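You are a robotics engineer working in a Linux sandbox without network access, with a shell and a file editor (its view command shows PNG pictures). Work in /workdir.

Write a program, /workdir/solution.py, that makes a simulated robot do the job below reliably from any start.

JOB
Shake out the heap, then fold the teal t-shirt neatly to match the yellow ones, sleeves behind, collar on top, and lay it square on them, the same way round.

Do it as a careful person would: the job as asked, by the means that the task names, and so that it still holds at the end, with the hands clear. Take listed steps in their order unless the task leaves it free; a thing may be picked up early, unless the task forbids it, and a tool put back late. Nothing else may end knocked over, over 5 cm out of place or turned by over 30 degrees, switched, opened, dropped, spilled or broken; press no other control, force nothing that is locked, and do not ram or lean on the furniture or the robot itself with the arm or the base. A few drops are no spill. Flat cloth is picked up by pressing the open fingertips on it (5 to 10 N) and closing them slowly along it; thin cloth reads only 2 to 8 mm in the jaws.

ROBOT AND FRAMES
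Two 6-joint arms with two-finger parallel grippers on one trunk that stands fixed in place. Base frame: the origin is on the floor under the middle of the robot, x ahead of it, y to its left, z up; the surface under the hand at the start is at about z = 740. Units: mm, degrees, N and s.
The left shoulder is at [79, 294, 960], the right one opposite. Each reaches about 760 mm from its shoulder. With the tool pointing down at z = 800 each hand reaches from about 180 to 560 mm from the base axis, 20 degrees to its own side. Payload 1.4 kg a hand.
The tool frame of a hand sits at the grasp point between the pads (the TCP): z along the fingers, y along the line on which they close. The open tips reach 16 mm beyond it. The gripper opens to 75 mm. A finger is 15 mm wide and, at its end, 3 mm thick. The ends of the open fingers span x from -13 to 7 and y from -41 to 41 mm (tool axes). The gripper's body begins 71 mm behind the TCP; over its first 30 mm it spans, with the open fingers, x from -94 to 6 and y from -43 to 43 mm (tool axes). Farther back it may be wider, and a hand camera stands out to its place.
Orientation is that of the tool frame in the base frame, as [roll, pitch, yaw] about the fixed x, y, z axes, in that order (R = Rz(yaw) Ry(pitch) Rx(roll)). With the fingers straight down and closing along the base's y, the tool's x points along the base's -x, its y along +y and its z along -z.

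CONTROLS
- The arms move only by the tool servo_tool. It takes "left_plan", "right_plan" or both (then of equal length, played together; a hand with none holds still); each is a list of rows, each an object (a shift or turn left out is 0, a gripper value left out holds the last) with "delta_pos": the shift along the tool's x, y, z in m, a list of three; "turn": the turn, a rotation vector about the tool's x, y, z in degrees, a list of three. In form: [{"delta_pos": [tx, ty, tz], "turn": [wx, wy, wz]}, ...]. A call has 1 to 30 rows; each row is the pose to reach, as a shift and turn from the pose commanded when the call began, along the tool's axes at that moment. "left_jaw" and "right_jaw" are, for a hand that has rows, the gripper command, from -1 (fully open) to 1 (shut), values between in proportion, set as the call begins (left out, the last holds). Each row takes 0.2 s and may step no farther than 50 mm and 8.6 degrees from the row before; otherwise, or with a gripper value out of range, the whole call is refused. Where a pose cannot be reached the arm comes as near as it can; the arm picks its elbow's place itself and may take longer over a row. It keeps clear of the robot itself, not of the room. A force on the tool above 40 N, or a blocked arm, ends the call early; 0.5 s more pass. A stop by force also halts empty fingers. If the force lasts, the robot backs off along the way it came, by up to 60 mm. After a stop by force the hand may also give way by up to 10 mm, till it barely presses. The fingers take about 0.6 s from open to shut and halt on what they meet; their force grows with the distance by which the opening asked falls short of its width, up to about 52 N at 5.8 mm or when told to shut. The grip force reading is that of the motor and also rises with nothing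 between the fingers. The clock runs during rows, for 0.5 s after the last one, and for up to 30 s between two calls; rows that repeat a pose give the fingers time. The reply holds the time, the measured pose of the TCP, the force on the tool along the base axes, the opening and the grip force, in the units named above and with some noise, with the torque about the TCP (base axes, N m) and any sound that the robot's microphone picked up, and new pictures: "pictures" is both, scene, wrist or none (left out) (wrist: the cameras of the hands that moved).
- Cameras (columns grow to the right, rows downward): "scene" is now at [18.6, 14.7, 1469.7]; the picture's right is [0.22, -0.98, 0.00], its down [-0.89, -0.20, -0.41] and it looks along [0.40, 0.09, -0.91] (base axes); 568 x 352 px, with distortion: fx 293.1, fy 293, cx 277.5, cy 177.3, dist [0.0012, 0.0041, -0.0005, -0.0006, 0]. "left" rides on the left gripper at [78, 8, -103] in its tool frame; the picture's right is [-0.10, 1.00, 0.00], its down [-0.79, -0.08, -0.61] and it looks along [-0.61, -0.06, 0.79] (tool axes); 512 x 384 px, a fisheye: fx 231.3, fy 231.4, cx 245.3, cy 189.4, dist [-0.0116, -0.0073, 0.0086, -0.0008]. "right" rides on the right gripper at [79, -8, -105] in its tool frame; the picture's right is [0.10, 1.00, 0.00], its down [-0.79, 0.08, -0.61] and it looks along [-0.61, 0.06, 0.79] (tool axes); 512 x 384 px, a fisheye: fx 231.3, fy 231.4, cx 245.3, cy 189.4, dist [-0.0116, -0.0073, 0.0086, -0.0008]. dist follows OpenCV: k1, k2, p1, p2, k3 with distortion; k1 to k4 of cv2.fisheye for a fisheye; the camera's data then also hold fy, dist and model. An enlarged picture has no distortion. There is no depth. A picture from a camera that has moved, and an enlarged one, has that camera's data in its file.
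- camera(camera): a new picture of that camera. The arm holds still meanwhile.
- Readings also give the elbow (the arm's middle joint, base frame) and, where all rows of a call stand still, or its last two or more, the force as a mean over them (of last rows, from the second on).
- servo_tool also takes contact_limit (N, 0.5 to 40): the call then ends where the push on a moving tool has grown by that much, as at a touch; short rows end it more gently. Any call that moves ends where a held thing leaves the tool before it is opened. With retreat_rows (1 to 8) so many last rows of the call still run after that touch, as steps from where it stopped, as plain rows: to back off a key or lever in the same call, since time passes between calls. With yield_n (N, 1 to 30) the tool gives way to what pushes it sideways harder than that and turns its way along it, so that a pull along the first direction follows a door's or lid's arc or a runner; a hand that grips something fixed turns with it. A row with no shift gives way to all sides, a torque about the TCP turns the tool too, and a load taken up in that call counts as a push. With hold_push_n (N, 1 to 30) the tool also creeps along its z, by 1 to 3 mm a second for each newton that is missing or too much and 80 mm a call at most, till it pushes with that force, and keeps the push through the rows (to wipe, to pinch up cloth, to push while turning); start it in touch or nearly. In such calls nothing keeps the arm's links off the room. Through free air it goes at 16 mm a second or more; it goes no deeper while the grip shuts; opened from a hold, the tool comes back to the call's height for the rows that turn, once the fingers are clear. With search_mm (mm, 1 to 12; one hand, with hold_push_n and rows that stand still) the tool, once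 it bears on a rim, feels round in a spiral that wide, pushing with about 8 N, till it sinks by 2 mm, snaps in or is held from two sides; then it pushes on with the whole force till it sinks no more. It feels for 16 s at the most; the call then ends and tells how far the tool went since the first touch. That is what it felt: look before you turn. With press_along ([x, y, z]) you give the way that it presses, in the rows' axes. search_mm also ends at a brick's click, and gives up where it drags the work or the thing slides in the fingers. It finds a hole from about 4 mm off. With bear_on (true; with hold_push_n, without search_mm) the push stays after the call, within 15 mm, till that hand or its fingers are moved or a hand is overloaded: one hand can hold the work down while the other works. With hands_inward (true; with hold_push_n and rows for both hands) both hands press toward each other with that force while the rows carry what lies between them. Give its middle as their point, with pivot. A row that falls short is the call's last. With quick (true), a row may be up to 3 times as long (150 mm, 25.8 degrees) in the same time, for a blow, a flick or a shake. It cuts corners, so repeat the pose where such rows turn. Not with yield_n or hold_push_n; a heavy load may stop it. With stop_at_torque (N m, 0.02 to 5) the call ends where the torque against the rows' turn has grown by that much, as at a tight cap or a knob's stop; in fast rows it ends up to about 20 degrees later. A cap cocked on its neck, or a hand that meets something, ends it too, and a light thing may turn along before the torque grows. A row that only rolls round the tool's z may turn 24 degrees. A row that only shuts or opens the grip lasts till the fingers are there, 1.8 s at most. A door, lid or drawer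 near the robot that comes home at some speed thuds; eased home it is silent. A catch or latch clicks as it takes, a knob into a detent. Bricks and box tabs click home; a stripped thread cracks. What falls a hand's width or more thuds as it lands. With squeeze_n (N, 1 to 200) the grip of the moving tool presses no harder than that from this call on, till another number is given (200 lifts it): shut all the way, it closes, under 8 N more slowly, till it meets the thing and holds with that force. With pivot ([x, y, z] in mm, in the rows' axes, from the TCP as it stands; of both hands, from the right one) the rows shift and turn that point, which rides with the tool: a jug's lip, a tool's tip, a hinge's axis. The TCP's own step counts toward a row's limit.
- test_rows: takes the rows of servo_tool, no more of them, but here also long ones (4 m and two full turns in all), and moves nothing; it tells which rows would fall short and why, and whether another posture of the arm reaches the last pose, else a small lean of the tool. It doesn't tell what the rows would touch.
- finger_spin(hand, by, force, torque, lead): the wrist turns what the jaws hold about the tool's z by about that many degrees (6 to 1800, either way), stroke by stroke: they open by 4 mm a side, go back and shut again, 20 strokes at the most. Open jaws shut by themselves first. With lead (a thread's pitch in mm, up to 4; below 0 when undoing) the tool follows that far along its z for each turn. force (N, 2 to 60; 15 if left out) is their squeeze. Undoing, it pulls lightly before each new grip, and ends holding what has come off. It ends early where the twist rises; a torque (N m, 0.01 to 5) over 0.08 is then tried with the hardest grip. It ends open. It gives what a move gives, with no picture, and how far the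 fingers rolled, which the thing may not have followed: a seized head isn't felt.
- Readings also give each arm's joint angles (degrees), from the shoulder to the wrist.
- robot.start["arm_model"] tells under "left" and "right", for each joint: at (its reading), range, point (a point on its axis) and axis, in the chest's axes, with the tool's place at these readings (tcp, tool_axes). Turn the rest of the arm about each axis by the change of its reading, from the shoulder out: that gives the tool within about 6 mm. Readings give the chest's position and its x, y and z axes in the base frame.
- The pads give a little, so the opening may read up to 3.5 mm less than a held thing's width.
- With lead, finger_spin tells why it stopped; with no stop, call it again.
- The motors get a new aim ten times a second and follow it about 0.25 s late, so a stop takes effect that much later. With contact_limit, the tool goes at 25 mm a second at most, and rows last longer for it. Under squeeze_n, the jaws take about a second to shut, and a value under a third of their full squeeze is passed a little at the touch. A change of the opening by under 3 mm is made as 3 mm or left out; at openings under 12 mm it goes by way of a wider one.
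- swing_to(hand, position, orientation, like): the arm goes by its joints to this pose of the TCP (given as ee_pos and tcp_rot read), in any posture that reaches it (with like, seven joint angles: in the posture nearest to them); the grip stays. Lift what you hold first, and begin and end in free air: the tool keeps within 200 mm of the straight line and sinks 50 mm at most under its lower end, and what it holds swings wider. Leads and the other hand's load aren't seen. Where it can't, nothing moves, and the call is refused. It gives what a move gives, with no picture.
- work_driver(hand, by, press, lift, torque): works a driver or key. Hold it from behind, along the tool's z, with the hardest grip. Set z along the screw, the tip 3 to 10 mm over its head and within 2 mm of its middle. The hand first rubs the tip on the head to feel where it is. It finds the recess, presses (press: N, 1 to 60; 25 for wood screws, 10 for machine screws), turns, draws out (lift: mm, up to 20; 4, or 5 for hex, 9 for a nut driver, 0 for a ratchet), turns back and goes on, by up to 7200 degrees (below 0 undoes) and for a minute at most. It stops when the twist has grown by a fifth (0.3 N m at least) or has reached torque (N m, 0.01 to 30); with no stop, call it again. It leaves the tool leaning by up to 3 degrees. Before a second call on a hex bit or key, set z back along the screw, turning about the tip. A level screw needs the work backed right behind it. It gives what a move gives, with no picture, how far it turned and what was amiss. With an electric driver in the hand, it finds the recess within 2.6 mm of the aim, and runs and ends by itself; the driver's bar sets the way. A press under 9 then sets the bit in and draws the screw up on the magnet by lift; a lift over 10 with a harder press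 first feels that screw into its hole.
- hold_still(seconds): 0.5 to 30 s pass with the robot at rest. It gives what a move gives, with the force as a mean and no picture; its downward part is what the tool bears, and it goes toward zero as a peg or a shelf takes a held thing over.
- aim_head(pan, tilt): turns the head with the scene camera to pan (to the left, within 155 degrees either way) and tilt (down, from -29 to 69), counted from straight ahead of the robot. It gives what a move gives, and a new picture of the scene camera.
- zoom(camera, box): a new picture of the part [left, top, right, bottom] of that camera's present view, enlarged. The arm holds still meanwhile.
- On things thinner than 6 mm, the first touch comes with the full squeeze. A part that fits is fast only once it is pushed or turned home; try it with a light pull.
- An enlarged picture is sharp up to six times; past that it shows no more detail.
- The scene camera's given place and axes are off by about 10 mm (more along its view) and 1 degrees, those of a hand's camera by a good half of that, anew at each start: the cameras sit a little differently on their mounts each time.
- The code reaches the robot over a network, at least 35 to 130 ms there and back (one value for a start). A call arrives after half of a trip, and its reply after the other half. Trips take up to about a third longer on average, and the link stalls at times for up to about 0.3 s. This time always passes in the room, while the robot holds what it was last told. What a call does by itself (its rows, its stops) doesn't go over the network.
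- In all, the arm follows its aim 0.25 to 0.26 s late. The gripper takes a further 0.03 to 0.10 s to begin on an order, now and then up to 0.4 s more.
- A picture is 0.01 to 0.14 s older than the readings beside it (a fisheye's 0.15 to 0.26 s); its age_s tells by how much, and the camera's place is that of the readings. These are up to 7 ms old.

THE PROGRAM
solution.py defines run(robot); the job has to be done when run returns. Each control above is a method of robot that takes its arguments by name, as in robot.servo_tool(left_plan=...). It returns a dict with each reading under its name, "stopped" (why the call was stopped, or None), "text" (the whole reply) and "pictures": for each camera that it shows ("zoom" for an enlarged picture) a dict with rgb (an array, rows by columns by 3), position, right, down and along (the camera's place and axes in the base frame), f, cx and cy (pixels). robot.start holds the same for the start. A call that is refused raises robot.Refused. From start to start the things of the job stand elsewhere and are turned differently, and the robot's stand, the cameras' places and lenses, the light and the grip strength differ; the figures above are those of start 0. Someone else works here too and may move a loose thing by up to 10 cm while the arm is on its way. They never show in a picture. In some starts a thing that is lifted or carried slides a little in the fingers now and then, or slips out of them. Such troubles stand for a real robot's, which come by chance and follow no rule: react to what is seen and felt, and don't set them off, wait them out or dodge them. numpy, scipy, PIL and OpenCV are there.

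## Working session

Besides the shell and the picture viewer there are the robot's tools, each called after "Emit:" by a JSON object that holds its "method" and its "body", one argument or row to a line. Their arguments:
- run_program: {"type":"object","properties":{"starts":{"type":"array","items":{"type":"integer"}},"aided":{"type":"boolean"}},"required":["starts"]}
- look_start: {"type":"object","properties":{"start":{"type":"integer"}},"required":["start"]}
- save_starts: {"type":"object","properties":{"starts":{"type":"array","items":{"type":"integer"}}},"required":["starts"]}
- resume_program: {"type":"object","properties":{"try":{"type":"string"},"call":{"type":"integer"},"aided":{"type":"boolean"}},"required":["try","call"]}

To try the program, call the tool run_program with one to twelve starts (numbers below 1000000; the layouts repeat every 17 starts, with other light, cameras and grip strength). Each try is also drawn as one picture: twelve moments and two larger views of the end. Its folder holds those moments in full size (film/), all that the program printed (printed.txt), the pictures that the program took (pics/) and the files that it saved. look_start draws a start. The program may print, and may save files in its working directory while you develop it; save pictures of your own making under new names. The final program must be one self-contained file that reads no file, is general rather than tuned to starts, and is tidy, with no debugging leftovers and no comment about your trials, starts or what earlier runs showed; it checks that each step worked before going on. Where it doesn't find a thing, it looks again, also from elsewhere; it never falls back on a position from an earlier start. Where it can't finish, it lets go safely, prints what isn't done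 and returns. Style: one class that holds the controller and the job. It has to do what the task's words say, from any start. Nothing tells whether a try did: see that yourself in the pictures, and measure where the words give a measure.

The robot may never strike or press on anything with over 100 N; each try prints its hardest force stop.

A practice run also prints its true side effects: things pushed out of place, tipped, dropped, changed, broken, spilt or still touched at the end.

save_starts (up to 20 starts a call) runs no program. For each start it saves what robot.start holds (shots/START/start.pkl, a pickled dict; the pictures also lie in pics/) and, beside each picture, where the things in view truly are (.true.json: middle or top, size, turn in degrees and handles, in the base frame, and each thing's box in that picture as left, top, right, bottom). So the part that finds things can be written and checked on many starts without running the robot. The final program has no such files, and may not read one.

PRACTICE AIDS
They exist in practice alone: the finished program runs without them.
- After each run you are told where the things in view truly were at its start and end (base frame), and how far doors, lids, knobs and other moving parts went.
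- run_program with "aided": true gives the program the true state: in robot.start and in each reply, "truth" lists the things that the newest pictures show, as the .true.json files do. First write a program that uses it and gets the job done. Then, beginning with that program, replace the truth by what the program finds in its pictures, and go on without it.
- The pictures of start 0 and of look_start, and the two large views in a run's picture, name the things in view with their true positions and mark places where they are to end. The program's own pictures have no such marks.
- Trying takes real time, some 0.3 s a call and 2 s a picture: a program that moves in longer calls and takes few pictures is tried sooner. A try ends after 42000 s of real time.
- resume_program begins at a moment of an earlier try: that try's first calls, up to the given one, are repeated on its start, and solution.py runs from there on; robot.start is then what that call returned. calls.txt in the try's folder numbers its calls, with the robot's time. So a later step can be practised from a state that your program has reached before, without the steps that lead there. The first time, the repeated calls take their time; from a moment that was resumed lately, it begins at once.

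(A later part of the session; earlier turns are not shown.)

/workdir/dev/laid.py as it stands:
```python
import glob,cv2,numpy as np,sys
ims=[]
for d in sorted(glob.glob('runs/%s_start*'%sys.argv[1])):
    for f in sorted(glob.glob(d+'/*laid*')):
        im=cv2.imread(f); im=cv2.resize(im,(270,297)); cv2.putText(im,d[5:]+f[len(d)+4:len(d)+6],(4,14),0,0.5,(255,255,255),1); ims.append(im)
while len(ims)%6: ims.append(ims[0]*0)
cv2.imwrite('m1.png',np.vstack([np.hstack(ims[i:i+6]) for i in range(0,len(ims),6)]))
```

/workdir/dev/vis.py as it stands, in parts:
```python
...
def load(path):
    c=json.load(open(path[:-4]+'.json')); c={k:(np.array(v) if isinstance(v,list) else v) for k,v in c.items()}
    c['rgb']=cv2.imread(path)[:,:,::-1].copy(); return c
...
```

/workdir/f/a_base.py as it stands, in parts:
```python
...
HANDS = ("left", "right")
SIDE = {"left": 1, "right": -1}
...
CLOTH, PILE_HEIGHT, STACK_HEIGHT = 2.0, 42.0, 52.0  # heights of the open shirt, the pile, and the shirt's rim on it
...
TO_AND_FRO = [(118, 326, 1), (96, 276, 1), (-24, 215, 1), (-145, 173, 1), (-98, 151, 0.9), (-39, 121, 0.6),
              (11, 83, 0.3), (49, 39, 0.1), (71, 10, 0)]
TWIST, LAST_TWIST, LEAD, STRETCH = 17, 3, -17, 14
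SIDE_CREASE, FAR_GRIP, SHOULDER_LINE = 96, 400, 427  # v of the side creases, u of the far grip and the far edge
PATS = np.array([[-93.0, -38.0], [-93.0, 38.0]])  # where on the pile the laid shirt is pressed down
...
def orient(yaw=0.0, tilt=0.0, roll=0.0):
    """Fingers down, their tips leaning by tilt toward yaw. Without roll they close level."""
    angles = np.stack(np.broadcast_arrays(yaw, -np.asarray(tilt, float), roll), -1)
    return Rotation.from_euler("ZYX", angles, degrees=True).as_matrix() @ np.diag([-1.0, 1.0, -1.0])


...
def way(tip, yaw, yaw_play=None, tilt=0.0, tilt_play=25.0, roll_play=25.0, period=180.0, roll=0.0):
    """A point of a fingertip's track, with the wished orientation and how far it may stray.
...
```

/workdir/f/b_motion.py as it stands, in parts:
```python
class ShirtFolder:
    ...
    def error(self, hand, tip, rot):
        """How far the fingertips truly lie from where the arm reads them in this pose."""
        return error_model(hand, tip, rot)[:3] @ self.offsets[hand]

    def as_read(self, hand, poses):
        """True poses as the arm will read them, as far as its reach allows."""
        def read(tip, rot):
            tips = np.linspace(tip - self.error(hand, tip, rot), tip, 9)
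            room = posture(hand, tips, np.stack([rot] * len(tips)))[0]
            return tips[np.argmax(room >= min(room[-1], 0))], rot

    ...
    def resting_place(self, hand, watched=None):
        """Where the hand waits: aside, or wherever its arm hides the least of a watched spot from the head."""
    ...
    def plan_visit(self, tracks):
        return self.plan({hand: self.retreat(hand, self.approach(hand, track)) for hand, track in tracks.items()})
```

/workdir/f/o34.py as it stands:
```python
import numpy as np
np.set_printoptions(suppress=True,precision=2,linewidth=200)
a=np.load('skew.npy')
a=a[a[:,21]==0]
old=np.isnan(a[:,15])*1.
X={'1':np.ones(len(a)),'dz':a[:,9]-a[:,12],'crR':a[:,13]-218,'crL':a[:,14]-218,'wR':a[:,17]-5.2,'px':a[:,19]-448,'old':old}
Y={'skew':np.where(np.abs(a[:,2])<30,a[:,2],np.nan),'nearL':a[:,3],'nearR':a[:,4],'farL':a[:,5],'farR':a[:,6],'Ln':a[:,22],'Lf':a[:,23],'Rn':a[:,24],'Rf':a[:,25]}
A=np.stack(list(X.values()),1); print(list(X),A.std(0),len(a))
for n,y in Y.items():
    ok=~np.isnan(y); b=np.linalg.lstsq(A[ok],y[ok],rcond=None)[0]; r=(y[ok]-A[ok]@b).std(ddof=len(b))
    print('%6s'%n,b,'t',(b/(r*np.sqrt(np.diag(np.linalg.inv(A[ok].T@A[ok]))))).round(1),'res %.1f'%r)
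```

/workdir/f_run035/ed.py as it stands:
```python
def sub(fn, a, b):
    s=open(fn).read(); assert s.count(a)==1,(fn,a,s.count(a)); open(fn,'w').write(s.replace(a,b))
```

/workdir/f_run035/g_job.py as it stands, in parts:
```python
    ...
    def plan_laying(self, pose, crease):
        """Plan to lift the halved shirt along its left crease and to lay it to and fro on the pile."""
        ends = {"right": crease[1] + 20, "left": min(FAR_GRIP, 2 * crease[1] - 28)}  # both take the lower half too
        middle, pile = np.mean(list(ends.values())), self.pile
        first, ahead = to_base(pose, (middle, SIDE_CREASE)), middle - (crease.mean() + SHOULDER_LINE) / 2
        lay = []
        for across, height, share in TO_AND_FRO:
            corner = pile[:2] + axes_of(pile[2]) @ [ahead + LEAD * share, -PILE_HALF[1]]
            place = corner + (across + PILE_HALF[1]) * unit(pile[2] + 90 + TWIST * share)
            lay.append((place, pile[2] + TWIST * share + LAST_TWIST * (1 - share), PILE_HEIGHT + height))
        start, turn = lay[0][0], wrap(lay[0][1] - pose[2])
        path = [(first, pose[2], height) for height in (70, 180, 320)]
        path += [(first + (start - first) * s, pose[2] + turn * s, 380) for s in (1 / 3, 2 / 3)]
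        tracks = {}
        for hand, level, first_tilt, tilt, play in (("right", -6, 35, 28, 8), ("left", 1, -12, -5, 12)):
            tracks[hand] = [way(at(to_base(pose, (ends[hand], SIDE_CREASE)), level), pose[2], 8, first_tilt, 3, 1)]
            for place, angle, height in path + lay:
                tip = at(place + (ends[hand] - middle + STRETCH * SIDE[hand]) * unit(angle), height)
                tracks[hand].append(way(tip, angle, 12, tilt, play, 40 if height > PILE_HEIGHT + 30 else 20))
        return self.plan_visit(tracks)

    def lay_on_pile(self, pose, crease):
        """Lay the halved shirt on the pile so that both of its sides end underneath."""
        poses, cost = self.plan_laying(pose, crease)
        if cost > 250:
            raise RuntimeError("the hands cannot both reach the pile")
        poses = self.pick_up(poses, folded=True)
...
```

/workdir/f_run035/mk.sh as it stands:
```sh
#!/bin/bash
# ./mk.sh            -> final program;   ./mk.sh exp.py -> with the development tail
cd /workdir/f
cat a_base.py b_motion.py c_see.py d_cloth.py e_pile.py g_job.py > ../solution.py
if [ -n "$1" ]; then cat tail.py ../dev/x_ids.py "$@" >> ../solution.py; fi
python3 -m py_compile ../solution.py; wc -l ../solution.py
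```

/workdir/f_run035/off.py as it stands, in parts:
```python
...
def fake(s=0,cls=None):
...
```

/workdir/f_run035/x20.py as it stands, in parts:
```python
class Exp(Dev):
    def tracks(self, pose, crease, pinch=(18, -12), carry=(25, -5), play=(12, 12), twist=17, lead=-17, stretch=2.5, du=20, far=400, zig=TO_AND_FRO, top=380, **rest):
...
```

```bash
cd /workdir/f; python3 o34.py; python3 - <<'E'
import numpy as np
np.set_printoptions(suppress=True,precision=1,linewidth=200)
a=np.load('skew.npy'); a=a[a[:,21]==0]
print(a[:,7:13].mean(0),a[:,7:13].std(0))
for r in a: print(' '.join('%5.0f'%v for v in r[:13]), '|', ' '.join('%5.0f'%v for v in r[22:]))
E
cat x31.py; cat x22.py; cat x26.py
```

```text
['1', 'dz', 'crR', 'crL', 'wR', 'px', 'old'] [ 0.   10.33  5.87  5.28  0.99  9.54  0.43] 41
  skew [-0.92  0.22 -0.05  0.1  -0.76  0.07  3.66] t [-1.4  3.6 -0.5  0.9 -1.5  1.1  2.9] res 3.1
 nearL [-105.85   -0.55   -0.34    0.7    -2.4    -0.29    2.9 ] t [-98.2  -6.1  -2.4   4.3  -3.   -3.    1.4] res 5.0
 nearR [-115.      0.56    0.54   -0.4    -1.6     0.36    5.84] t [-58.4   3.3   2.1  -1.4  -1.1   2.    1.6] res 9.1
  farL [107.76  -0.28  -0.06   0.46  -1.47  -0.08   6.07] t [73.7 -2.2 -0.3  2.1 -1.3 -0.6  2.2] res 6.8
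  farR [102.14   0.3    0.34  -0.04  -2.35   0.13   2.47] t [69.7  2.4  1.7 -0.2 -2.1  1.   0.9] res 6.8
    Ln [98.7   0.19 -0.03 -0.06  1.31  0.01 -1.53] t [108.5   2.5  -0.2  -0.4   1.9   0.2  -0.9] res 4.2
    Lf [93.26 -0.14 -0.03  0.22 -0.44 -0.01  3.03] t [83.9 -1.5 -0.2  1.3 -0.5 -0.1  1.5] res 5.2
    Rn [-98.4    0.02  -0.06   0.08  -0.62   0.15   1.3 ] t [-110.1    0.2   -0.5    0.6   -0.9    1.8    0.8] res 4.2
    Rf [-97.48  -0.01   0.06   0.24  -1.65   0.03   2.53] t [-59.   -0.1   0.3   1.   -1.3   0.2   0.8] res 7.7
[ 2.1 -3.5 -6.4 -0.2  0.8 -1.6] [1.5 4.9 8.9 2.9 2.7 3.9]
    0  2210     4  -100  -104   104   105     2    -8   -13    -1    -1    -2 |    88    98   -98   -96
    0  2227    -4  -105  -107   110   103     3    -9   -13    -1    -0    -1 |   100    94   -94   -89
    0  2380    -1  -102  -107   109   112     2    -9   -14    -2    -0    -0 |    96    95  -100   -94
    1  2211     4  -119  -109   113   108     1     4     5    -3    -1     1 |   101    96   -92   -93
    1  2313    -2  -114  -123   102    97     3     4     6    -2    -0     3 |   100    97  -101   -91
    2  2229    -2   -95  -116   114   106    -3    -2    -7     0     1    -4 |    97    92  -101   -92
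    2  2382    -6  -103  -125   110    96    -0    -4    -8    -0    -0    -3 |   103    98  -104   -96
    3  2213     0   -98  -107   112   105     1    -4    -7    -1    -0    -4 |    89    91  -105  -104
    3  2230    -7  -116  -123    95    90     2    -5    -8    -1     3    -3 |    94    87   -97  -110
    4  2231     3  -110  -105   110   113     3     5     6     3    -1     4 |    99   100   -94   -91
    4  2316     0  -118  -118   103    90     2     6     8     2    -1     4 |   105    92   -89  -105
    5  2215    -1   -99  -122   120   102     3    -5    -5    -1    -1    -1 |    98    95   -94   -89
    5  2317    -1  -101  -114   118   105     2    -4    -3    -1    -1    -3 |   101    96   -98   -92
    6  2233    -4  -104  -127   113   107     4    -1    -5    -3     5    -4 |    90    88  -104  -100
    6  2386     3  -105  -108   102    97     4    -2    -9    -6     4    -6 |   102    97  -103  -112
    7  2217     7   -97  -104   112   101     2     4     7     5    -3     1 |   101   100   -89   -90
    7  2319     2  -107  -111   105   104     2     5     9     5    -2     2 |   100    93   -95   -87
    8  2235    -8   -85  -137   118    88    -1   -11   -21     6    -3     5 |    96   102   -93   -91
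    8  2320    -3   -96  -117   114   101     0   -10   -20     5    -3     4 |    92    98   -99   -93
    8  2388    -4   -90  -127   120   100     1    -9   -19     6    -2     4 |    94   100  -100   -92
    8  2405   171   -86  -138   111    90     1   -10   -18     5    -3     3 |    93    95   -97   -95
    9  2219     1  -101  -110   111   107     3    -1    -2    -3     7   -11 |    95    88  -107  -109
    9  2236    -3  -104  -120    99   101     3    -0    -0    -3     7   -11 |    93    85  -101  -106
    9  2389     2  -110  -109   104   104     3     0     1    -3     7   -10 |   101    88  -102  -108
   10  2220     6  -109  -114   112   101    -0     3     6     2    -1    -3 |   101    92   -98   -93
   10  2322     0   -95  -127   118   101     3    -1     1     3    -2    -2 |    99   100   -94   -85
   11  2221    -2  -102  -108   112   106     2    -5    -4    -4     5    -5 |   103    97   -99   -98
   11  2221     3  -100   -98   107   117     2    -4    -4    -3     4    -6 |    88    90   -99   -96
   11  2323    -2  -100  -107   111   112     2    -4    -5    -2     4    -5 |   100    89  -105   -98
   12  2239   nan   -91  -133   118    94     3    -9   -16    -2     2     1 |    98   108   -96   -93
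   12  2324   -11  -106  -134   108    92     2    -8   -19    -2     2    -2 |    95    89  -101  -114
   12  2341    -5  -108  -125   100    93     2    -7   -18    -2     1    -2 |    97    94   -96   -99
   12  2392     3   -93  -107   130    99     2    -7   -17    -2     1    -1 |    95    90   -93  -108
   12  2409    -5  -106  -112   109   103     2    -7   -19    -1     0    -2 |    92    85  -100  -101
   13  2223    -8  -107  -135    99    83     4    -9   -13     0    -1     1 |   101    91   -96  -104
   13  2240    -2   -97  -106   111   111     3    -9   -11     1    -0    -0 |    99    98  -102   -94
   13  2393    -1   -91  -118   127   107     5    -9   -11    -1    -0     3 |    91    97   -97   -94
   14  2224     5  -110  -114   112   100     1    -1    -6     0     1    -5 |    97    95   -98   -92
   14  2326    -1  -105  -134   104    95     2    -2    -5    -1     1    -2 |   102   100   -99   -88
   15  2225     3  -111   -99   116   108     4     2     4    -2     2    -3 |   104   103   -96   -93
   15  2242     2  -113  -105   106    99     4     2     4    -1     2    -3 |   103    94   -98   -97


def run(robot):
    global MOST_LIFTS, MOST_GOES, REDO, LIFTS_TO_REFOLD
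    MOST_LIFTS, MOST_GOES, REDO, LIFTS_TO_REFOLD = 5, 2, True, 7
    Dev(robot).job()


def run(robot):
    global MOST_LIFTS, MOST_GOES, REDO, LIFTS_TO_REFOLD
    MOST_LIFTS, MOST_GOES, REDO, LIFTS_TO_REFOLD = 12, 4, True, 7
    Dev(robot).job()


class Exp(Dev):
    forced = False

    def inspect(self):
        super().inspect()
        if self.stack is not None and not self.forced and min(length_of(np.array([[389, 464], [379, 601], [529, 467]]) - self.home[:2])) < 12:
            self.forced = True
            self.faults.append('forced refold')


def run(robot):
    global MOST_LIFTS, MOST_GOES, REDO, LIFTS_TO_REFOLD
    MOST_LIFTS, MOST_GOES, REDO, LIFTS_TO_REFOLD = 16, 5, True, 7
    Exp(robot).job()
```

```bash
cd /workdir; cp -r f f_run041; cd f; cat > p22.py <<'E'
from ed import sub
sub('e_pile.py', '''                tracks[hand].append(way(tip, angle, 12, tilt, play, 40 if height > PILE_HEIGHT + 30 else 20))
        return self.plan_visit(tracks)
''', '''                tracks[hand].append(way(tip, angle, 12, tilt, play, 40 if height > PILE_HEIGHT + 30 else 20))
        poses, cost = self.plan_visit(tracks)
        # Up in the air the readings tell the slope between the grips better than the offsets learnt at the table.
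        for left, right, (*_, share) in zip(poses["left"][9:], poses["right"][9:], TO_AND_FRO):
            rise = share * (SLOPE + self.error("left", *left)[2] - self.error("right", *right)[2]) / 2
            left[0][2], right[0][2] = left[0][2] + rise, right[0][2] - rise
        return poses, cost
''')
sub('a_base.py', '''TWIST, LAST_TWIST, LEAD, STRETCH = 17, 3, -17, 14
''', '''TWIST, LAST_TWIST, LEAD, STRETCH, SLOPE = 17, 3, -17, 14, 5
''')
E
python3 p22.py; cat o31.py; ./mk.sh none.py; cat > o35.py <<'E'
exec(open('off.py').read())
c=fake(8)
c.offsets={'left':np.array([0.3,-0.2,0.1,0.5,0,0.]),'right':np.array([0,0.8,0.6,1.5,0,0.])}
c.pile=np.array([445,260,7.])
for h in HANDS: c.command[h]=(c.resting_place(h),orient(30*SIDE[h],15))
poses,cost=c.plan_laying(np.array([375,-130,55,0,0.]),np.array([218,218.]))
print(cost)
for i,(l,r) in enumerate(zip(poses['left'],poses['right'])):
    print(i,l[0].round(),r[0].round(),c.as_read('left',[l])[0][0][2].round(),c.as_read('right',[r])[0][0][2].round())
E
python3 o35.py; ./mk.sh x31.py; python3 -c "
for l in (8,12,13,0,7,9,1,10): print(l,[s for s in range(2448,2520) if s%17==l])"
```

```text
exec(open('off.py').read())
c=fake(12); c.pile=np.array([463.4,262.8,3.7])
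import sys
poses,cost=c.plan_laying(np.array([384.1,-128.3,55.5,-.6,-1.3]),np.array([212.2,215.4]))
L=[l for l in open('../runs/035_start2324/log.txt') if 'aim' in l][2:4]
for h,l in zip(('right','left'),L): c.offsets[h]=np.array(re.search(r'q \[(.*?)\]',l)[1].split(),float)
print(cost)
for h in HANDS:
  for (p,r),(q,_) in zip(poses[h],c.as_read(h,poses[h])):
    print(h,p.round(),(q-p).round(),ang(r),posture(h,p,r[None])[0],posture(h,q,r[None])[0])
1702 ../solution.py
76.8074143896529
0 [356. 283. 906.] [ 310. -273.  902.] 904.0 909.0
1 [402.  77. 841.] [310. -56. 834.] 840.0 844.0
2 [402.  77. 781.] [310. -56. 774.] 780.0 787.0
3 [402.  77. 741.] [310. -56. 734.] 740.0 747.0
4 [411.  88. 810.] [302. -68. 810.] 809.0 822.0
5 [411.  88. 920.] [302. -68. 920.] 920.0 931.0
6 [ 411.   88. 1060.] [ 302.  -68. 1060.] 1060.0 1070.0
7 [ 421.  193. 1120.] [ 286.   59. 1120.] 1121.0 1133.0
8 [ 430.  296. 1120.] [ 273.  188. 1120.] 1120.0 1138.0
9 [ 437.  396. 1108.] [ 263.  319. 1108.] 1108.0 1120.0
10 [ 445.  376. 1058.] [ 272.  299. 1058.] 1057.0 1081.0
11 [494. 267. 997.] [321. 189. 997.] 996.0 1016.0
12 [543. 156. 955.] [370.  79. 955.] 954.0 971.0
13 [527. 197. 933.] [351. 124. 933.] 932.0 950.0
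14 [517. 248. 903.] [336. 188. 903.] 902.0 922.0
15 [518. 292. 865.] [334. 245. 865.] 863.0 885.0
16 [523. 326. 821.] [337. 289. 821.] 819.0 842.0
17 [526. 347. 792.] [339. 314. 792.] 790.0 814.0
18 [526. 347. 862.] [339. 314. 862.] 861.0 884.0
19 [418. 418. 920.] [325. -88. 920.] 919.0 933.0
20 [310. 490. 970.] [ 310. -490.  970.] 969.0 976.0
1707 ../solution.py
8 [2456, 2473, 2490, 2507]
12 [2460, 2477, 2494, 2511]
13 [2461, 2478, 2495, 2512]
0 [2448, 2465, 2482, 2499, 2516]
7 [2455, 2472, 2489, 2506]
9 [2457, 2474, 2491, 2508]
1 [2449, 2466, 2483, 2500, 2517]
10 [2458, 2475, 2492, 2509]Traceback (most recent call last):
  File "/workdir/f/p22.py", line 2, in <module>
    sub('e_pile.py', '''                tracks[hand].append(way(tip, angle, 12, tilt, play, 40 if height > PILE_HEIGHT + 30 else 20))
    ~~~^^^^^^^^^^^^^^^^^^^^^^^^^^^^^^^^^^^^^^^^^^^^^^^^^^^^^^^^^^^^^^^^^^^^^^^^^^^^^^^^^^^^^^^^^^^^^^^^^^^^^^^^^^^^^^^^^^^^^^^^^^^^^^
            return self.plan_visit(tracks)
            ^^^^^^^^^^^^^^^^^^^^^^^^^^^^^^
    ...<6 lines>...
            return poses, cost
            ^^^^^^^^^^^^^^^^^^
    ''')
    ^^^^
  File "/workdir/f/ed.py", line 2, in sub
    s=open(fn).read(); assert s.count(a)==1,(fn,a,s.count(a)); open(fn,'w').write(s.replace(a,b))
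                              ^^^^^^^^^^^^^
AssertionError: ('e_pile.py', '                tracks[hand].append(way(tip, angle, 12, tilt, play, 40 if height > PILE_HEIGHT + 30 else 20))\n        return self.plan_visit(tracks)\n', 0)
```

```bash
cd /workdir/f; sed -i "s/sub('e_pile.py'/sub('g_job.py'/" p22.py; python3 p22.py; ./mk.sh none.py; python3 o35.py | sed -n 9,20p; ./mk.sh x31.py; awk 'length>120' a_base.py b_motion.py c_see.py d_cloth.py e_pile.py g_job.py
```

```text
1707 ../solution.py
7 [ 421.  193. 1120.] [ 286.   59. 1120.] 1121.0 1133.0
8 [ 430.  296. 1120.] [ 273.  188. 1120.] 1120.0 1138.0
9 [ 437.  396. 1123.] [ 263.  319. 1093.] 1123.0 1118.0
10 [ 445.  376. 1072.] [ 272.  299. 1044.] 1072.0 1067.0
11 [ 494.  267. 1009.] [321. 189. 985.] 1008.0 1003.0
12 [543. 156. 966.] [370.  79. 944.] 965.0 960.0
13 [527. 197. 944.] [351. 124. 922.] 942.0 940.0
14 [517. 248. 911.] [336. 188. 895.] 909.0 914.0
15 [518. 292. 869.] [334. 245. 861.] 867.0 881.0
16 [523. 326. 822.] [337. 289. 820.] 821.0 840.0
17 [526. 347. 792.] [339. 314. 792.] 790.0 814.0
18 [526. 347. 862.] [339. 314. 862.] 861.0 884.0
1712 ../solution.py
```

Emit:
{"method": "run_program", "body": {
  "starts": [2456,2473,2460,2477,2494,2461,2478,2448,2455,2457,2449,2458],
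  "aided": true
}}

```text
start 2456: the program ran to its end; ended at 187 s after 104 calls; force stops 0; side effects: none; picture: runs/042_start2456/film.png
truly, at the start (base frame, mm): teal t-shirt middle [469.0, 25.0, 742.0], its own corners (two of the hem, then the upper outer ends) [[226.0, 174.0, 742.0], [250.0, -158.0, 742.0], [601.0, -218.0, 742.0], [565.0, 285.0, 743.0]], the middle of its top edge [671.0, 40.0, 742.0], 100% lying open; folded yellow t-shirt middle [420.0, 485.0, 771.0], turned -75.0 degrees; folded yellow t-shirt middle [430.0, 497.0, 750.0], turned -78.0 degrees
truly, at the end (base frame, mm): teal t-shirt middle [415.0, 477.0, 794.0], its own corners (two of the hem, then the upper outer ends) [[508.0, 551.0, 783.0], [476.0, 487.0, 788.0], [414.0, 530.0, 782.0], [457.0, 466.0, 792.0]], the middle of its top edge [527.0, 500.0, 781.0], 29% lying open; folded yellow t-shirt middle [414.0, 476.0, 771.0], turned -75.0 degrees; folded yellow t-shirt middle [425.0, 485.0, 750.0], turned -76.0 degrees; tea towel middle [-36.0, 629.0, 913.0], its own corners [[137.0, 526.0, 911.0], [135.0, 530.0, 913.0], [129.0, 529.0, 914.0], [124.0, 529.0, 916.0]], 27% lying open; washing basket middle [421.0, 842.0, 782.0], turned -86.0 degrees
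truly, parts that move: blender speed dial turns from 0 (shut) to 120 (open) degrees: 0 at the start, 0 to 0 on the way, 0 at the end
The t-shirt lies folded on the pile.

start 2473: the program ran to its end; ended at 183 s after 104 calls; force stops 0; side effects: none; picture: runs/042_start2473/film.png
truly, at the start (base frame, mm): teal t-shirt middle [469.0, 25.0, 742.0], its own corners (two of the hem, then the upper outer ends) [[226.0, 174.0, 742.0], [250.0, -158.0, 742.0], [601.0, -218.0, 742.0], [565.0, 285.0, 743.0]], the middle of its top edge [671.0, 40.0, 742.0], 100% lying open; folded yellow t-shirt middle [420.0, 485.0, 771.0], turned -75.0 degrees; folded yellow t-shirt middle [430.0, 497.0, 750.0], turned -78.0 degrees
truly, at the end (base frame, mm): teal t-shirt middle [411.0, 478.0, 794.0], its own corners (two of the hem, then the upper outer ends) [[484.0, 536.0, 783.0], [494.0, 473.0, 790.0], [420.0, 524.0, 782.0], [432.0, 471.0, 787.0]], the middle of its top edge [524.0, 509.0, 777.0], 30% lying open; folded yellow t-shirt middle [410.0, 474.0, 771.0], turned -74.0 degrees; folded yellow t-shirt middle [420.0, 483.0, 750.0], turned -74.0 degrees; tea towel middle [-36.0, 629.0, 913.0], its own corners [[137.0, 526.0, 911.0], [135.0, 530.0, 913.0], [129.0, 529.0, 914.0], [124.0, 529.0, 916.0]], 27% lying open; washing basket middle [421.0, 842.0, 782.0], turned -86.0 degrees
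truly, parts that move: blender speed dial turns from 0 (shut) to 120 (open) degrees: 0 at the start, 0 to 0 on the way, 0 at the end
The t-shirt lies folded on the pile.

start 2460: the program ran to its end; ended at 208 s after 108 calls; force stops 0; side effects: none; picture: runs/042_start2460/film.png
truly, at the start (base frame, mm): teal t-shirt middle [465.0, 142.0, 742.0], its own corners (two of the hem, then the upper outer ends) [[199.0, 245.0, 742.0], [282.0, -77.0, 742.0], [639.0, -74.0, 743.0], [513.0, 414.0, 743.0]], the middle of its top edge [661.0, 192.0, 742.0], 100% lying open; folded yellow t-shirt middle [307.0, 538.0, 771.0], turned -44.0 degrees; folded yellow t-shirt middle [311.0, 545.0, 750.0], turned -47.0 degrees
truly, at the end (base frame, mm): teal t-shirt middle [319.0, 524.0, 792.0], its own corners (two of the hem, then the upper outer ends) [[368.0, 617.0, 783.0], [401.0, 559.0, 783.0], [321.0, 572.0, 783.0], [370.0, 513.0, 791.0]], the middle of its top edge [396.0, 613.0, 783.0], 30% lying open; folded yellow t-shirt middle [319.0, 534.0, 771.0], turned -43.0 degrees; folded yellow t-shirt middle [325.0, 539.0, 750.0], turned -43.0 degrees
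The t-shirt lies folded on the pile.

start 2477: the program ran to its end; ended at 198 s after 110 calls; force stops 0; side effects: none; picture: runs/042_start2477/film.png
truly, at the start (base frame, mm): teal t-shirt middle [465.0, 142.0, 742.0], its own corners (two of the hem, then the upper outer ends) [[199.0, 245.0, 742.0], [282.0, -77.0, 742.0], [639.0, -74.0, 743.0], [513.0, 414.0, 743.0]], the middle of its top edge [661.0, 192.0, 742.0], 100% lying open; folded yellow t-shirt middle [307.0, 538.0, 771.0], turned -44.0 degrees; folded yellow t-shirt middle [311.0, 545.0, 750.0], turned -47.0 degrees
truly, at the end (base frame, mm): teal t-shirt middle [327.0, 537.0, 792.0], its own corners (two of the hem, then the upper outer ends) [[339.0, 642.0, 783.0], [420.0, 579.0, 783.0], [328.0, 587.0, 783.0], [359.0, 535.0, 787.0]], the middle of its top edge [402.0, 623.0, 782.0], 31% lying open; folded yellow t-shirt middle [325.0, 537.0, 771.0], turned -42.0 degrees; folded yellow t-shirt middle [331.0, 542.0, 750.0], turned -42.0 degrees
The t-shirt lies folded on the pile.

start 2494: the program ran to its end; ended at 203 s after 116 calls; force stops 0; side effects: none; picture: runs/042_start2494/film.png
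truly, at the start (base frame, mm): teal t-shirt middle [465.0, 142.0, 742.0], its own corners (two of the hem, then the upper outer ends) [[199.0, 245.0, 742.0], [282.0, -77.0, 742.0], [639.0, -74.0, 743.0], [513.0, 414.0, 743.0]], the middle of its top edge [661.0, 192.0, 742.0], 100% lying open; folded yellow t-shirt middle [307.0, 538.0, 771.0], turned -44.0 degrees; folded yellow t-shirt middle [311.0, 545.0, 750.0], turned -47.0 degrees
truly, at the end (base frame, mm): teal t-shirt middle [314.0, 520.0, 793.0], its own corners (two of the hem, then the upper outer ends) [[363.0, 606.0, 783.0], [385.0, 558.0, 786.0], [323.0, 579.0, 783.0], [352.0, 506.0, 793.0]], the middle of its top edge [393.0, 603.0, 783.0], 29% lying open; folded yellow t-shirt middle [315.0, 529.0, 771.0], turned -42.0 degrees; folded yellow t-shirt middle [321.0, 535.0, 750.0], turned -42.0 degrees
The t-shirt lies folded on the pile.

start 2461: the program ran to its end; ended at 217 s after 118 calls; force stops 0; side effects: none; picture: runs/042_start2461/film.png
truly, at the start (base frame, mm): teal t-shirt middle [432.0, 109.0, 742.0], its own corners (two of the hem, then the upper outer ends) [[181.0, 243.0, 742.0], [224.0, -87.0, 742.0], [579.0, -127.0, 743.0], [513.0, 374.0, 743.0]], the middle of its top edge [633.0, 135.0, 742.0], 100% lying open; folded yellow t-shirt middle [245.0, 500.0, 771.0], turned -70.0 degrees; folded yellow t-shirt middle [253.0, 514.0, 750.0], turned -73.0 degrees
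truly, at the end (base frame, mm): teal t-shirt middle [275.0, 503.0, 793.0], its own corners (two of the hem, then the upper outer ends) [[354.0, 560.0, 783.0], [385.0, 504.0, 783.0], [278.0, 544.0, 782.0], [306.0, 477.0, 789.0]], the middle of its top edge [376.0, 552.0, 791.0], 28% lying open; folded yellow t-shirt middle [275.0, 505.0, 771.0], turned -68.0 degrees; folded yellow t-shirt middle [285.0, 511.0, 750.0], turned -69.0 degrees
The t-shirt lies folded on the pile.

start 2478: the program ran to its end; ended at 322 s after 179 calls; force stops 1, the hardest at 40 N; side effects: wash basket was pushed out of place; tee pile was pushed out of place; picture: runs/042_start2478/film.png
truly, at the start (base frame, mm): teal t-shirt middle [432.0, 109.0, 742.0], its own corners (two of the hem, then the upper outer ends) [[181.0, 243.0, 742.0], [224.0, -87.0, 742.0], [579.0, -127.0, 743.0], [513.0, 374.0, 743.0]], the middle of its top edge [633.0, 135.0, 742.0], 100% lying open; folded yellow t-shirt middle [245.0, 500.0, 771.0], turned -70.0 degrees; folded yellow t-shirt middle [253.0, 514.0, 750.0], turned -73.0 degrees
truly, at the end (base frame, mm): teal t-shirt middle [279.0, 490.0, 793.0], its own corners (two of the hem, then the upper outer ends) [[187.0, 519.0, 783.0], [213.0, 585.0, 783.0], [235.0, 473.0, 783.0], [285.0, 525.0, 787.0]], the middle of its top edge [181.0, 541.0, 789.0], 29% lying open; folded yellow t-shirt middle [278.0, 492.0, 771.0], turned 59.0 degrees; folded yellow t-shirt middle [281.0, 501.0, 750.0], turned 48.0 degrees
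Trouble: stopped in row 6 (left hand): the force on the tool passed its limit at 40 N (the readings are from after the stop); the commanded pose is now the measured one
Not done: the pile is not back in its place

start 2448: the program ran to its end; ended at 196 s after 113 calls; force stops 0; side effects: none; picture: runs/042_start2448/film.png
truly, at the start (base frame, mm): teal t-shirt middle [461.0, 77.0, 742.0], its own corners (two of the hem, then the upper outer ends) [[220.0, 230.0, 742.0], [239.0, -102.0, 742.0], [589.0, -169.0, 743.0], [561.0, 335.0, 743.0]], the middle of its top edge [663.0, 88.0, 742.0], 100% lying open; folded yellow t-shirt middle [441.0, 492.0, 771.0], turned -57.0 degrees; folded yellow t-shirt middle [448.0, 497.0, 750.0], turned -60.0 degrees
truly, at the end (base frame, mm): teal t-shirt middle [454.0, 486.0, 793.0], its own corners (two of the hem, then the upper outer ends) [[519.0, 570.0, 783.0], [550.0, 506.0, 783.0], [465.0, 542.0, 783.0], [480.0, 459.0, 792.0]], the middle of its top edge [539.0, 557.0, 787.0], 29% lying open; folded yellow t-shirt middle [442.0, 478.0, 771.0], turned -56.0 degrees; folded yellow t-shirt middle [450.0, 474.0, 750.0], turned -58.0 degrees; tea towel middle [-61.0, 650.0, 913.0], its own corners [[116.0, 552.0, 911.0], [113.0, 556.0, 913.0], [107.0, 555.0, 914.0], [102.0, 554.0, 916.0]], 27% lying open
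truly, parts that move: blender speed dial turns from 0 (shut) to 120 (open) degrees: 0 at the start, 0 to 0 on the way, 0 at the end
Not done: the t-shirt is off the pile's edges

start 2455: the program ran to its end; ended at 223 s after 123 calls; force stops 0; side effects: none; picture: runs/042_start2455/film.png
truly, at the start (base frame, mm): teal t-shirt middle [480.0, 156.0, 742.0], its own corners (two of the hem, then the upper outer ends) [[244.0, 317.0, 742.0], [252.0, -16.0, 742.0], [600.0, -93.0, 743.0], [588.0, 411.0, 743.0]], the middle of its top edge [682.0, 161.0, 742.0], 100% lying open; folded yellow t-shirt middle [379.0, 601.0, 771.0], turned -85.0 degrees; folded yellow t-shirt middle [389.0, 606.0, 750.0], turned -87.0 degrees
truly, at the end (base frame, mm): teal t-shirt middle [384.0, 601.0, 791.0], its own corners (two of the hem, then the upper outer ends) [[490.0, 646.0, 783.0], [478.0, 602.0, 783.0], [392.0, 650.0, 783.0], [378.0, 580.0, 791.0]], the middle of its top edge [496.0, 607.0, 791.0], 29% lying open; folded yellow t-shirt middle [399.0, 591.0, 771.0], turned -82.0 degrees; folded yellow t-shirt middle [411.0, 597.0, 750.0], turned -83.0 degrees; tea towel middle [-36.0, 743.0, 913.0], its own corners [[137.0, 640.0, 911.0], [135.0, 644.0, 913.0], [128.0, 643.0, 914.0], [124.0, 643.0, 916.0]], 27% lying open
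truly, parts that move: blender speed dial turns from 0 (shut) to 120 (open) degrees: 0 at the start, 0 to 0 on the way, 0 at the end
The t-shirt lies folded on the pile.

start 2457: the program ran to its end; ended at 179 s after 97 calls; force stops 0; side effects: none; picture: runs/042_start2457/film.png
truly, at the start (base frame, mm): teal t-shirt middle [451.0, -39.0, 742.0], its own corners (two of the hem, then the upper outer ends) [[243.0, 156.0, 742.0], [200.0, -174.0, 742.0], [532.0, -304.0, 743.0], [597.0, 196.0, 743.0]], the middle of its top edge [652.0, -65.0, 742.0], 100% lying open; folded yellow t-shirt middle [498.0, 355.0, 771.0], turned -112.0 degrees; folded yellow t-shirt middle [508.0, 354.0, 750.0], turned -115.0 degrees
truly, at the end (base frame, mm): teal t-shirt middle [490.0, 340.0, 794.0], its own corners (two of the hem, then the upper outer ends) [[567.0, 320.0, 783.0], [553.0, 269.0, 784.0], [537.0, 350.0, 782.0], [470.0, 317.0, 787.0]], the middle of its top edge [603.0, 303.0, 783.0], 30% lying open; tea towel middle [88.0, 612.0, 913.0], its own corners [[241.0, 480.0, 911.0], [240.0, 485.0, 913.0], [233.0, 484.0, 914.0], [229.0, 485.0, 916.0]], 27% lying open; folded yellow t-shirt middle [497.0, 342.0, 771.0], turned -110.0 degrees; folded yellow t-shirt middle [505.0, 335.0, 750.0], turned -109.0 degrees; blender speed dial middle [172.0, 823.0, 995.0], turned to 0.0 degrees (shut 0.0, open 120.0); washing basket middle [576.0, 742.0, 782.0], turned -96.0 degrees; blender middle [183.0, 915.0, 985.0], turned -6.0 degrees
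truly, parts that move: blender speed dial turns from 0 (shut) to 120 (open) degrees: 0 at the start, 0 to 0 on the way, 0 at the end
The t-shirt lies folded on the pile.

start 2449: the program ran to its end; ended at 197 s after 114 calls; force stops 0; side effects: none; picture: runs/042_start2449/film.png
truly, at the start (base frame, mm): teal t-shirt middle [412.0, 133.0, 742.0], its own corners (two of the hem, then the upper outer ends) [[165.0, 276.0, 742.0], [197.0, -55.0, 742.0], [550.0, -108.0, 743.0], [502.0, 395.0, 743.0]], the middle of its top edge [614.0, 152.0, 742.0], 100% lying open; folded yellow t-shirt middle [306.0, 492.0, 771.0], turned -72.0 degrees; folded yellow t-shirt middle [315.0, 505.0, 750.0], turned -75.0 degrees
truly, at the end (base frame, mm): teal t-shirt middle [315.0, 488.0, 793.0], its own corners (two of the hem, then the upper outer ends) [[401.0, 562.0, 783.0], [388.0, 509.0, 783.0], [313.0, 542.0, 783.0], [318.0, 470.0, 793.0]], the middle of its top edge [424.0, 522.0, 787.0], 30% lying open; folded yellow t-shirt middle [324.0, 490.0, 771.0], turned -71.0 degrees; folded yellow t-shirt middle [333.0, 497.0, 750.0], turned -73.0 degrees
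The t-shirt lies folded on the pile.

start 2458: the program ran to its end; ended at 194 s after 111 calls; force stops 0; side effects: none; picture: runs/042_start2458/film.png
truly, at the start (base frame, mm): teal t-shirt middle [436.0, -10.0, 742.0], its own corners (two of the hem, then the upper outer ends) [[247.0, 204.0, 742.0], [173.0, -121.0, 742.0], [491.0, -281.0, 743.0], [604.0, 211.0, 743.0]], the middle of its top edge [633.0, -55.0, 742.0], 100% lying open; folded yellow t-shirt middle [529.0, 467.0, 771.0], turned -120.0 degrees; folded yellow t-shirt middle [539.0, 465.0, 750.0], turned -122.0 degrees
truly, at the end (base frame, mm): teal t-shirt middle [517.0, 472.0, 793.0], its own corners (two of the hem, then the upper outer ends) [[615.0, 452.0, 783.0], [580.0, 425.0, 783.0], [546.0, 515.0, 783.0], [521.0, 439.0, 794.0]], the middle of its top edge [623.0, 429.0, 791.0], 29% lying open; tea towel middle [154.0, 720.0, 913.0], its own corners [[291.0, 571.0, 911.0], [290.0, 576.0, 913.0], [283.0, 576.0, 914.0], [279.0, 578.0, 916.0]], 27% lying open; folded yellow t-shirt middle [526.0, 464.0, 771.0], turned -109.0 degrees; folded yellow t-shirt middle [527.0, 445.0, 750.0], turned -112.0 degrees; blender speed dial middle [263.0, 920.0, 995.0], turned to 0.0 degrees (shut 0.0, open 120.0)
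truly, parts that move: blender speed dial turns from 0 (shut) to 120 (open) degrees: 0 at the start, 0 to 0 on the way, 0 at the end
The t-shirt lies folded on the pile.
```

```bash
cd /workdir; python3 dev/laid.py 042; grep -v "^    " runs/042_start2478/log.txt | cut -c1-260 | sed -n '/JUDGE/,$p'
```

```text
JUDGE [] edges [[-104.0, 113.0], [-99.0, 94.0]] extremes [[-109.0, 127.0], [-100.0, 95.0]] pile [463.8 245.9   7.2]
LAID centre [-3 -1 11] top 33.0 neck [107   7   8] corners [91 22] [102 -48] [26 36] [  9 -35] open 0.27
  plan 49 l -83/0/0 -83/-5/0 -71/-5/0 -60/-5/0 -49/0/0 -37/0/0 -37/10/0 -37/10/0 -37/10/0 -37/10/0
  plan 53 l -13/20/40 -13/15/40 -1/20/40 10/20/40 21/20/40 33/20/40 33/25/30 33/20/20 33/20/10 33/20/10
  push [ 90.   0. 138.  46.] cost 49 opening 75 -71/-5/0
   glide [522 119 745] miss [-4.  3. -5.] [ 0.4  0.9 -0.2] F [-12.   8.   1.]
   glide [520 143 747] miss [-4.  1. -3.] [0.4 0.8 0. ] F [11. -7. -3.]
   glide [534 193 744] miss [ 1. -2. -6.] [-0.5 -0.4 -0.3] F [-5.  1. -3.]
   glide [535 243 748] miss [ 1. -1. -2.] [-0.  -0.4  0.2] F [13. -3. -3.]
   glide [530 293 748] miss [ 5.  1. -2.] [ 0.1 -0.5  0.4] F [13. -1. -2.]
   glide [507 337 753] miss [ 1. -2.  3.] [-0.1 -0.5 -0.5] F [10. -0. -2.]
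   glide [524 323 762] miss [-6.  3. -0.] [ 0.9  1.  -0.1] F [11. -1. -1.]
SEE 6 share 0.26 t=189 real=1549 [(0.28, 816.0, [[427, 449], [492, 420], [379, 404], [428, 351]])]
STACK [394.3 361.   54.3] expected [395.  365.5  52.7] home [ 226.2  490.6 -166.3] [([396.0, 361.0], 55.0), ([401.0, 364.0], 52.0)]
HOME centre [-3  1 11] top 34.0 neck [107  10   8] corners [90 25] [103 -45] [25 39] [ 10 -32] open 0.28
  plan 17 l 54/-10/0 54/-10/0 65/-15/0 76/-15/0 76/-15/0 76/-5/0 76/0/0 76/5/0
  plan 79 l 154/-15/30 154/-15/30 155/-10/40 156/-10/40 156/-5/40 146/-5/20 146/-5/10 146/0/0
  push [180.   0.  65.  21.] cost 17 opening 75 65/-15/0
   glide [454 518 751] miss [6. 3. 1.] [ 0.2 -0.7  1. ] F [-11.  -6.   1.]
   glide [433 495 749] miss [-0.  1. -1.] [-0.   0.1 -0.1] F [ 9.  6. -2.]
   glide [390 468 750] miss [ 1.  3. -0.] [ 0.4 -0.7 -0.7] F [ 8.  5. -4.]
   glide [352 434 750] miss [-1. -0.  0.] [ 0.3  0.1 -0.4] F [ 6.  4. -4.]
   glide [364 465 766] miss [3. 2. 4.] [ 1.1 -1.2  0.1] F [-6. -4.  2.]
SEE 7 share 0.26 t=207 real=1616 [(0.29, 816.0, [[364, 388], [434, 377], [330, 331], [391, 293]])]
STACK [356.  293.9  69.9] expected [366.9 302.1  75.7] home [ 226.2  490.6 -166.3] [([357.0, 295.0], 71.0), ([358.0, 300.0], 68.0)]
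HOME centre [-3  1 11] top 34.0 neck [107   8   7] corners [90 24] [103 -46] [25 37] [  9 -33] open 0.29
  plan 48 l -110/-15/0 -110/-15/0 -99/-15/0 -88/-15/0 -77/-15/0 -67/-15/0 -56/-15/0 -56/-15/0 -56/-5/0 -56/0/0 -56/5/0
  plan 20 l -20/0/40 -20/0/40 -9/0/40 2/0/40 13/0/40 23/0/40 34/5/40 34/10/40 34/10/20 34/10/10 34/10/10
  push [  0.   0. 165.  54.] cost 48 opening 75 -99/-15/0
   glide [341 134 746] miss [-5.  2. -4.] [ 0.9  0.8 -0.1] F [1. 0. 2.]
   glide [356 154 752] miss [ 2. -2.  2.] [-0.3 -0.3 -0.1] F [ 4. -4. -4.]
   glide [392 193 754] miss [ 2. -3.  4.] [-0.8 -0.2  0.6] F [-6.  3.  3.]
   glide [417 233 749] miss [ 1. -3. -1.] [-0.2  0.  -0.2] F [-6.  2.  2.]
   glide [435 284 752] miss [1. 2. 2.] [ 0.1 -0.4  0.1] F [-6.  2.  2.]
   glide [442 329 751] miss [-2. -1.  1.] [ 0.3  0.1 -0.3] F [-8.  0.  3.]
   glide [444 381 750] miss [-0.  0. -0.] [0.3 0.2 0.3] F [-8. -1.  2.]
   glide [464 358 765] miss [3. 2. 3.] [ 0.4 -0.3 -0.5] F [-10.   1.   2.]
SEE 8 share 0.27 t=235 real=1700 [(0.28, 816.0, [[288, 535], [346, 574], [301, 470], [372, 484]])]
STACK [347.3 460.4 113.3] expected [335.6 457.6 124.3] home [ 226.2  490.6 -166.3] [([347.0, 461.0], 114.0), ([341.0, 467.0], 109.0)]
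HOME centre [-3  1 11] top 34.0 neck [108   9   7] corners [92 24] [104 -45] [27 38] [ 11 -32] open 0.28
  plan 3 l -67/-15/0 -67/-15/0 -56/-15/0 -46/-15/0 -35/-15/0 -35/-15/0 -35/-5/0 -35/0/0 -35/5/0
  plan 16 l 23/0/40 23/0/40 34/0/40 44/5/40 55/5/40 45/10/40 45/10/20 45/10/10 45/10/10
  push [ 0.  7. 95. 31.] cost 3 opening 75 -56/-15/0
   glide [454 337 749] miss [-1.  1. -1.] [-0.1  0.3  0. ] F [-0.  0.  3.]
   glide [445 363 750] miss [ 0.  3. -0.] [0.  0.  0.4] F [ 7. -2. -3.]
   glide [441 409 751] miss [ 1. -1.  1.] [ 0.2  0.1 -0. ] F [-8. -2.  2.]
   glide [433 457 753] miss [4. 3. 3.] [ 0.3 -0.7 -0.1] F [-9. -2.  2.]
   glide [411 494 752] miss [ 1. -1.  2.] [ 0.3 -0.3  0. ] F [-8. -3.  1.]
   glide [435 478 762] miss [1. 0. 0.] [ 0.3 -0.2 -0.5] F [-10.  -2.   2.]
SEE 9 share 0.23 t=256 real=1753 [(0.29, 816.0, [[210, 579], [249, 638], [247, 525], [307, 565]])]
STACK [293.4 532.2 134.9] expected [279.1 526.4 144.6] home [ 226.2  490.6 -166.3] [([293.0, 534.0], 136.0), ([295.0, 538.0], 132.0)]
HOME centre [-2  1 11] top 34.0 neck [108  10   7] corners [91 25] [104 -44] [27 38] [ 11 -32] open 0.29
  plan 18 l 45/0/0 45/-5/0 50/-10/0 54/-15/0 54/-10/0 54/-5/0 54/0/0 54/5/0
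  plan 105 l 85/20/30 95/20/30 110/20/30 114/10/30 124/5/20 124/5/10 124/10/0 124/10/0
  push [90.  0. 35. 10.] cost 18 opening 75 50/-10/0
   glide [362 660 761] miss [-1.  4. 11.] [1.4 0.3 0.2] F [-4. -6.  5.]
   glide [354 655 759] miss [10. 18.  9.] [ 4.5 -1.7 -1.3] F [7. 6. 8.]
   glide [340 651 762] miss [20. 27. 12.] [ 6.7 -3.1 -2.5] F [7. 4. 9.]
   glide [317 647 767] miss [17. 34. 17.] [ 8.2 -3.  -1.6] F [ 2. -2. 13.]
   glide [316 647 772] miss [-2. 10. 10.] [2.1 0.4 0.6] F [-4. -9.  6.]
SEE 10 share 0.23 t=275 real=1821 [(0.29, 816.0, [[200, 560], [230, 624], [245, 511], [298, 560]])]
STACK [289.9 523.8 143.3] expected [270.8 505.5 144.5] home [ 226.2  490.6 -166.3] [([289.0, 527.0], 145.0), ([293.0, 536.0], 134.0)]
HOME centre [-2  1 11] top 34.0 neck [109   9   7] corners [92 24] [104 -46] [27 38] [ 12 -32] open 0.29
  plan 7 l 53/-5/0 53/-10/0 60/-15/0 60/-10/0 60/-5/0 60/0/0 60/5/0
  plan 79 l 123/15/20 143/5/20 170/-5/30 180/-10/30 170/-10/20 160/-5/10 150/-5/0
  push [90.  0. 20.  7.] cost 7 opening 75 60/-15/0
SHORT stopped in row 6 (left hand): the force on the tool passed its limit at 40 N (the readings are from after the stop); the commanded pose is now the measured one []
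   at t=280.4 real=1827 | l p=[330 659 775] d=[0 0 0] F=[0 0 0] w=74.9
LETGO
  plan 7 l 53/-5/0 53/-10/0 60/-15/0 60/-10/0 60/-5/0 60/0/0 60/5/0
  plan 79 l 123/15/20 143/5/20 170/-5/30 180/-10/30 170/-10/20 160/-5/10 150/-5/0
  push [90.  0. 20.  7.] cost 7 opening 75 60/-15/0
   glide [335 662 769] miss [ 0.  1. 19.] [ 0.7 -0.2  1.2] F [-1. -3. 10.]
   glide [330 660 767] miss [11. 20. 17.] [ 5.3 -2.2 -0.2] F [ 3.  2. 12.]
   glide [306 644 772] miss [14. 23. 22.] [ 6.4 -2.3 -1.2] F [8. 7. 8.]
   glide [307 653 773] miss [ 1.  6. 11.] [ 1.6 -0.4  1. ] F [-5. -9.  6.]
SEE 11 share 0.23 t=301 real=1882 [(0.29, 816.0, [[199, 556], [227, 621], [245, 508], [297, 559]])]
STACK [289.6 523.1 144.2] expected [278.9 507.1 149.9] home [ 226.2  490.6 -166.3] [([288.0, 526.0], 147.0), ([292.0, 535.0], 135.0)]
HOME centre [-3  1 11] top 34.0 neck [108   8   7] corners [91 23] [103 -46] [26 39] [ 10 -33] open 0.29
  plan 7 l 54/-5/0 54/-10/0 60/-15/0 60/-10/0 60/-5/0 60/0/0 60/5/0
  plan 75 l 164/-5/20 174/-15/30 170/-10/30 180/-10/30 170/-10/20 160/-5/10 150/-5/0
  push [90.  0. 20.  5.] cost 7 opening 75 60/-15/0
   glide [333 656 766] miss [-6.  0. 16.] [0.3 0.7 1. ] F [ -8. -10.  10.]
   glide [331 656 765] miss [ 8. 21. 15.] [ 4.9 -1.4  0.9] F [ 6.  6. 12.]
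   glide [294 615 747] miss [-4. -1. -3.] [-0.6 -0.2  0.4] F [ 4.  6. -2.]
   glide [311 637 760] miss [-2. -5. -2.] [-1.8  0.6  0.3] F [-6. -7.  1.]
SEE 12 share 0.24 t=319 real=1918 [(0.29, 816.0, [[187, 519], [213, 585], [235, 473], [285, 525]])]
STACK [281.1 491.  148.4] expected [278.7 506.3 149.7] home [ 226.2  490.6 -166.3] [([278.0, 492.0], 149.0), ([281.0, 501.0], 138.0)]
HOME centre [-2  1 11] top 34.0 neck [108   8   7] corners [92 24] [104 -46] [27 38] [ 11 -32] open 0.29
```

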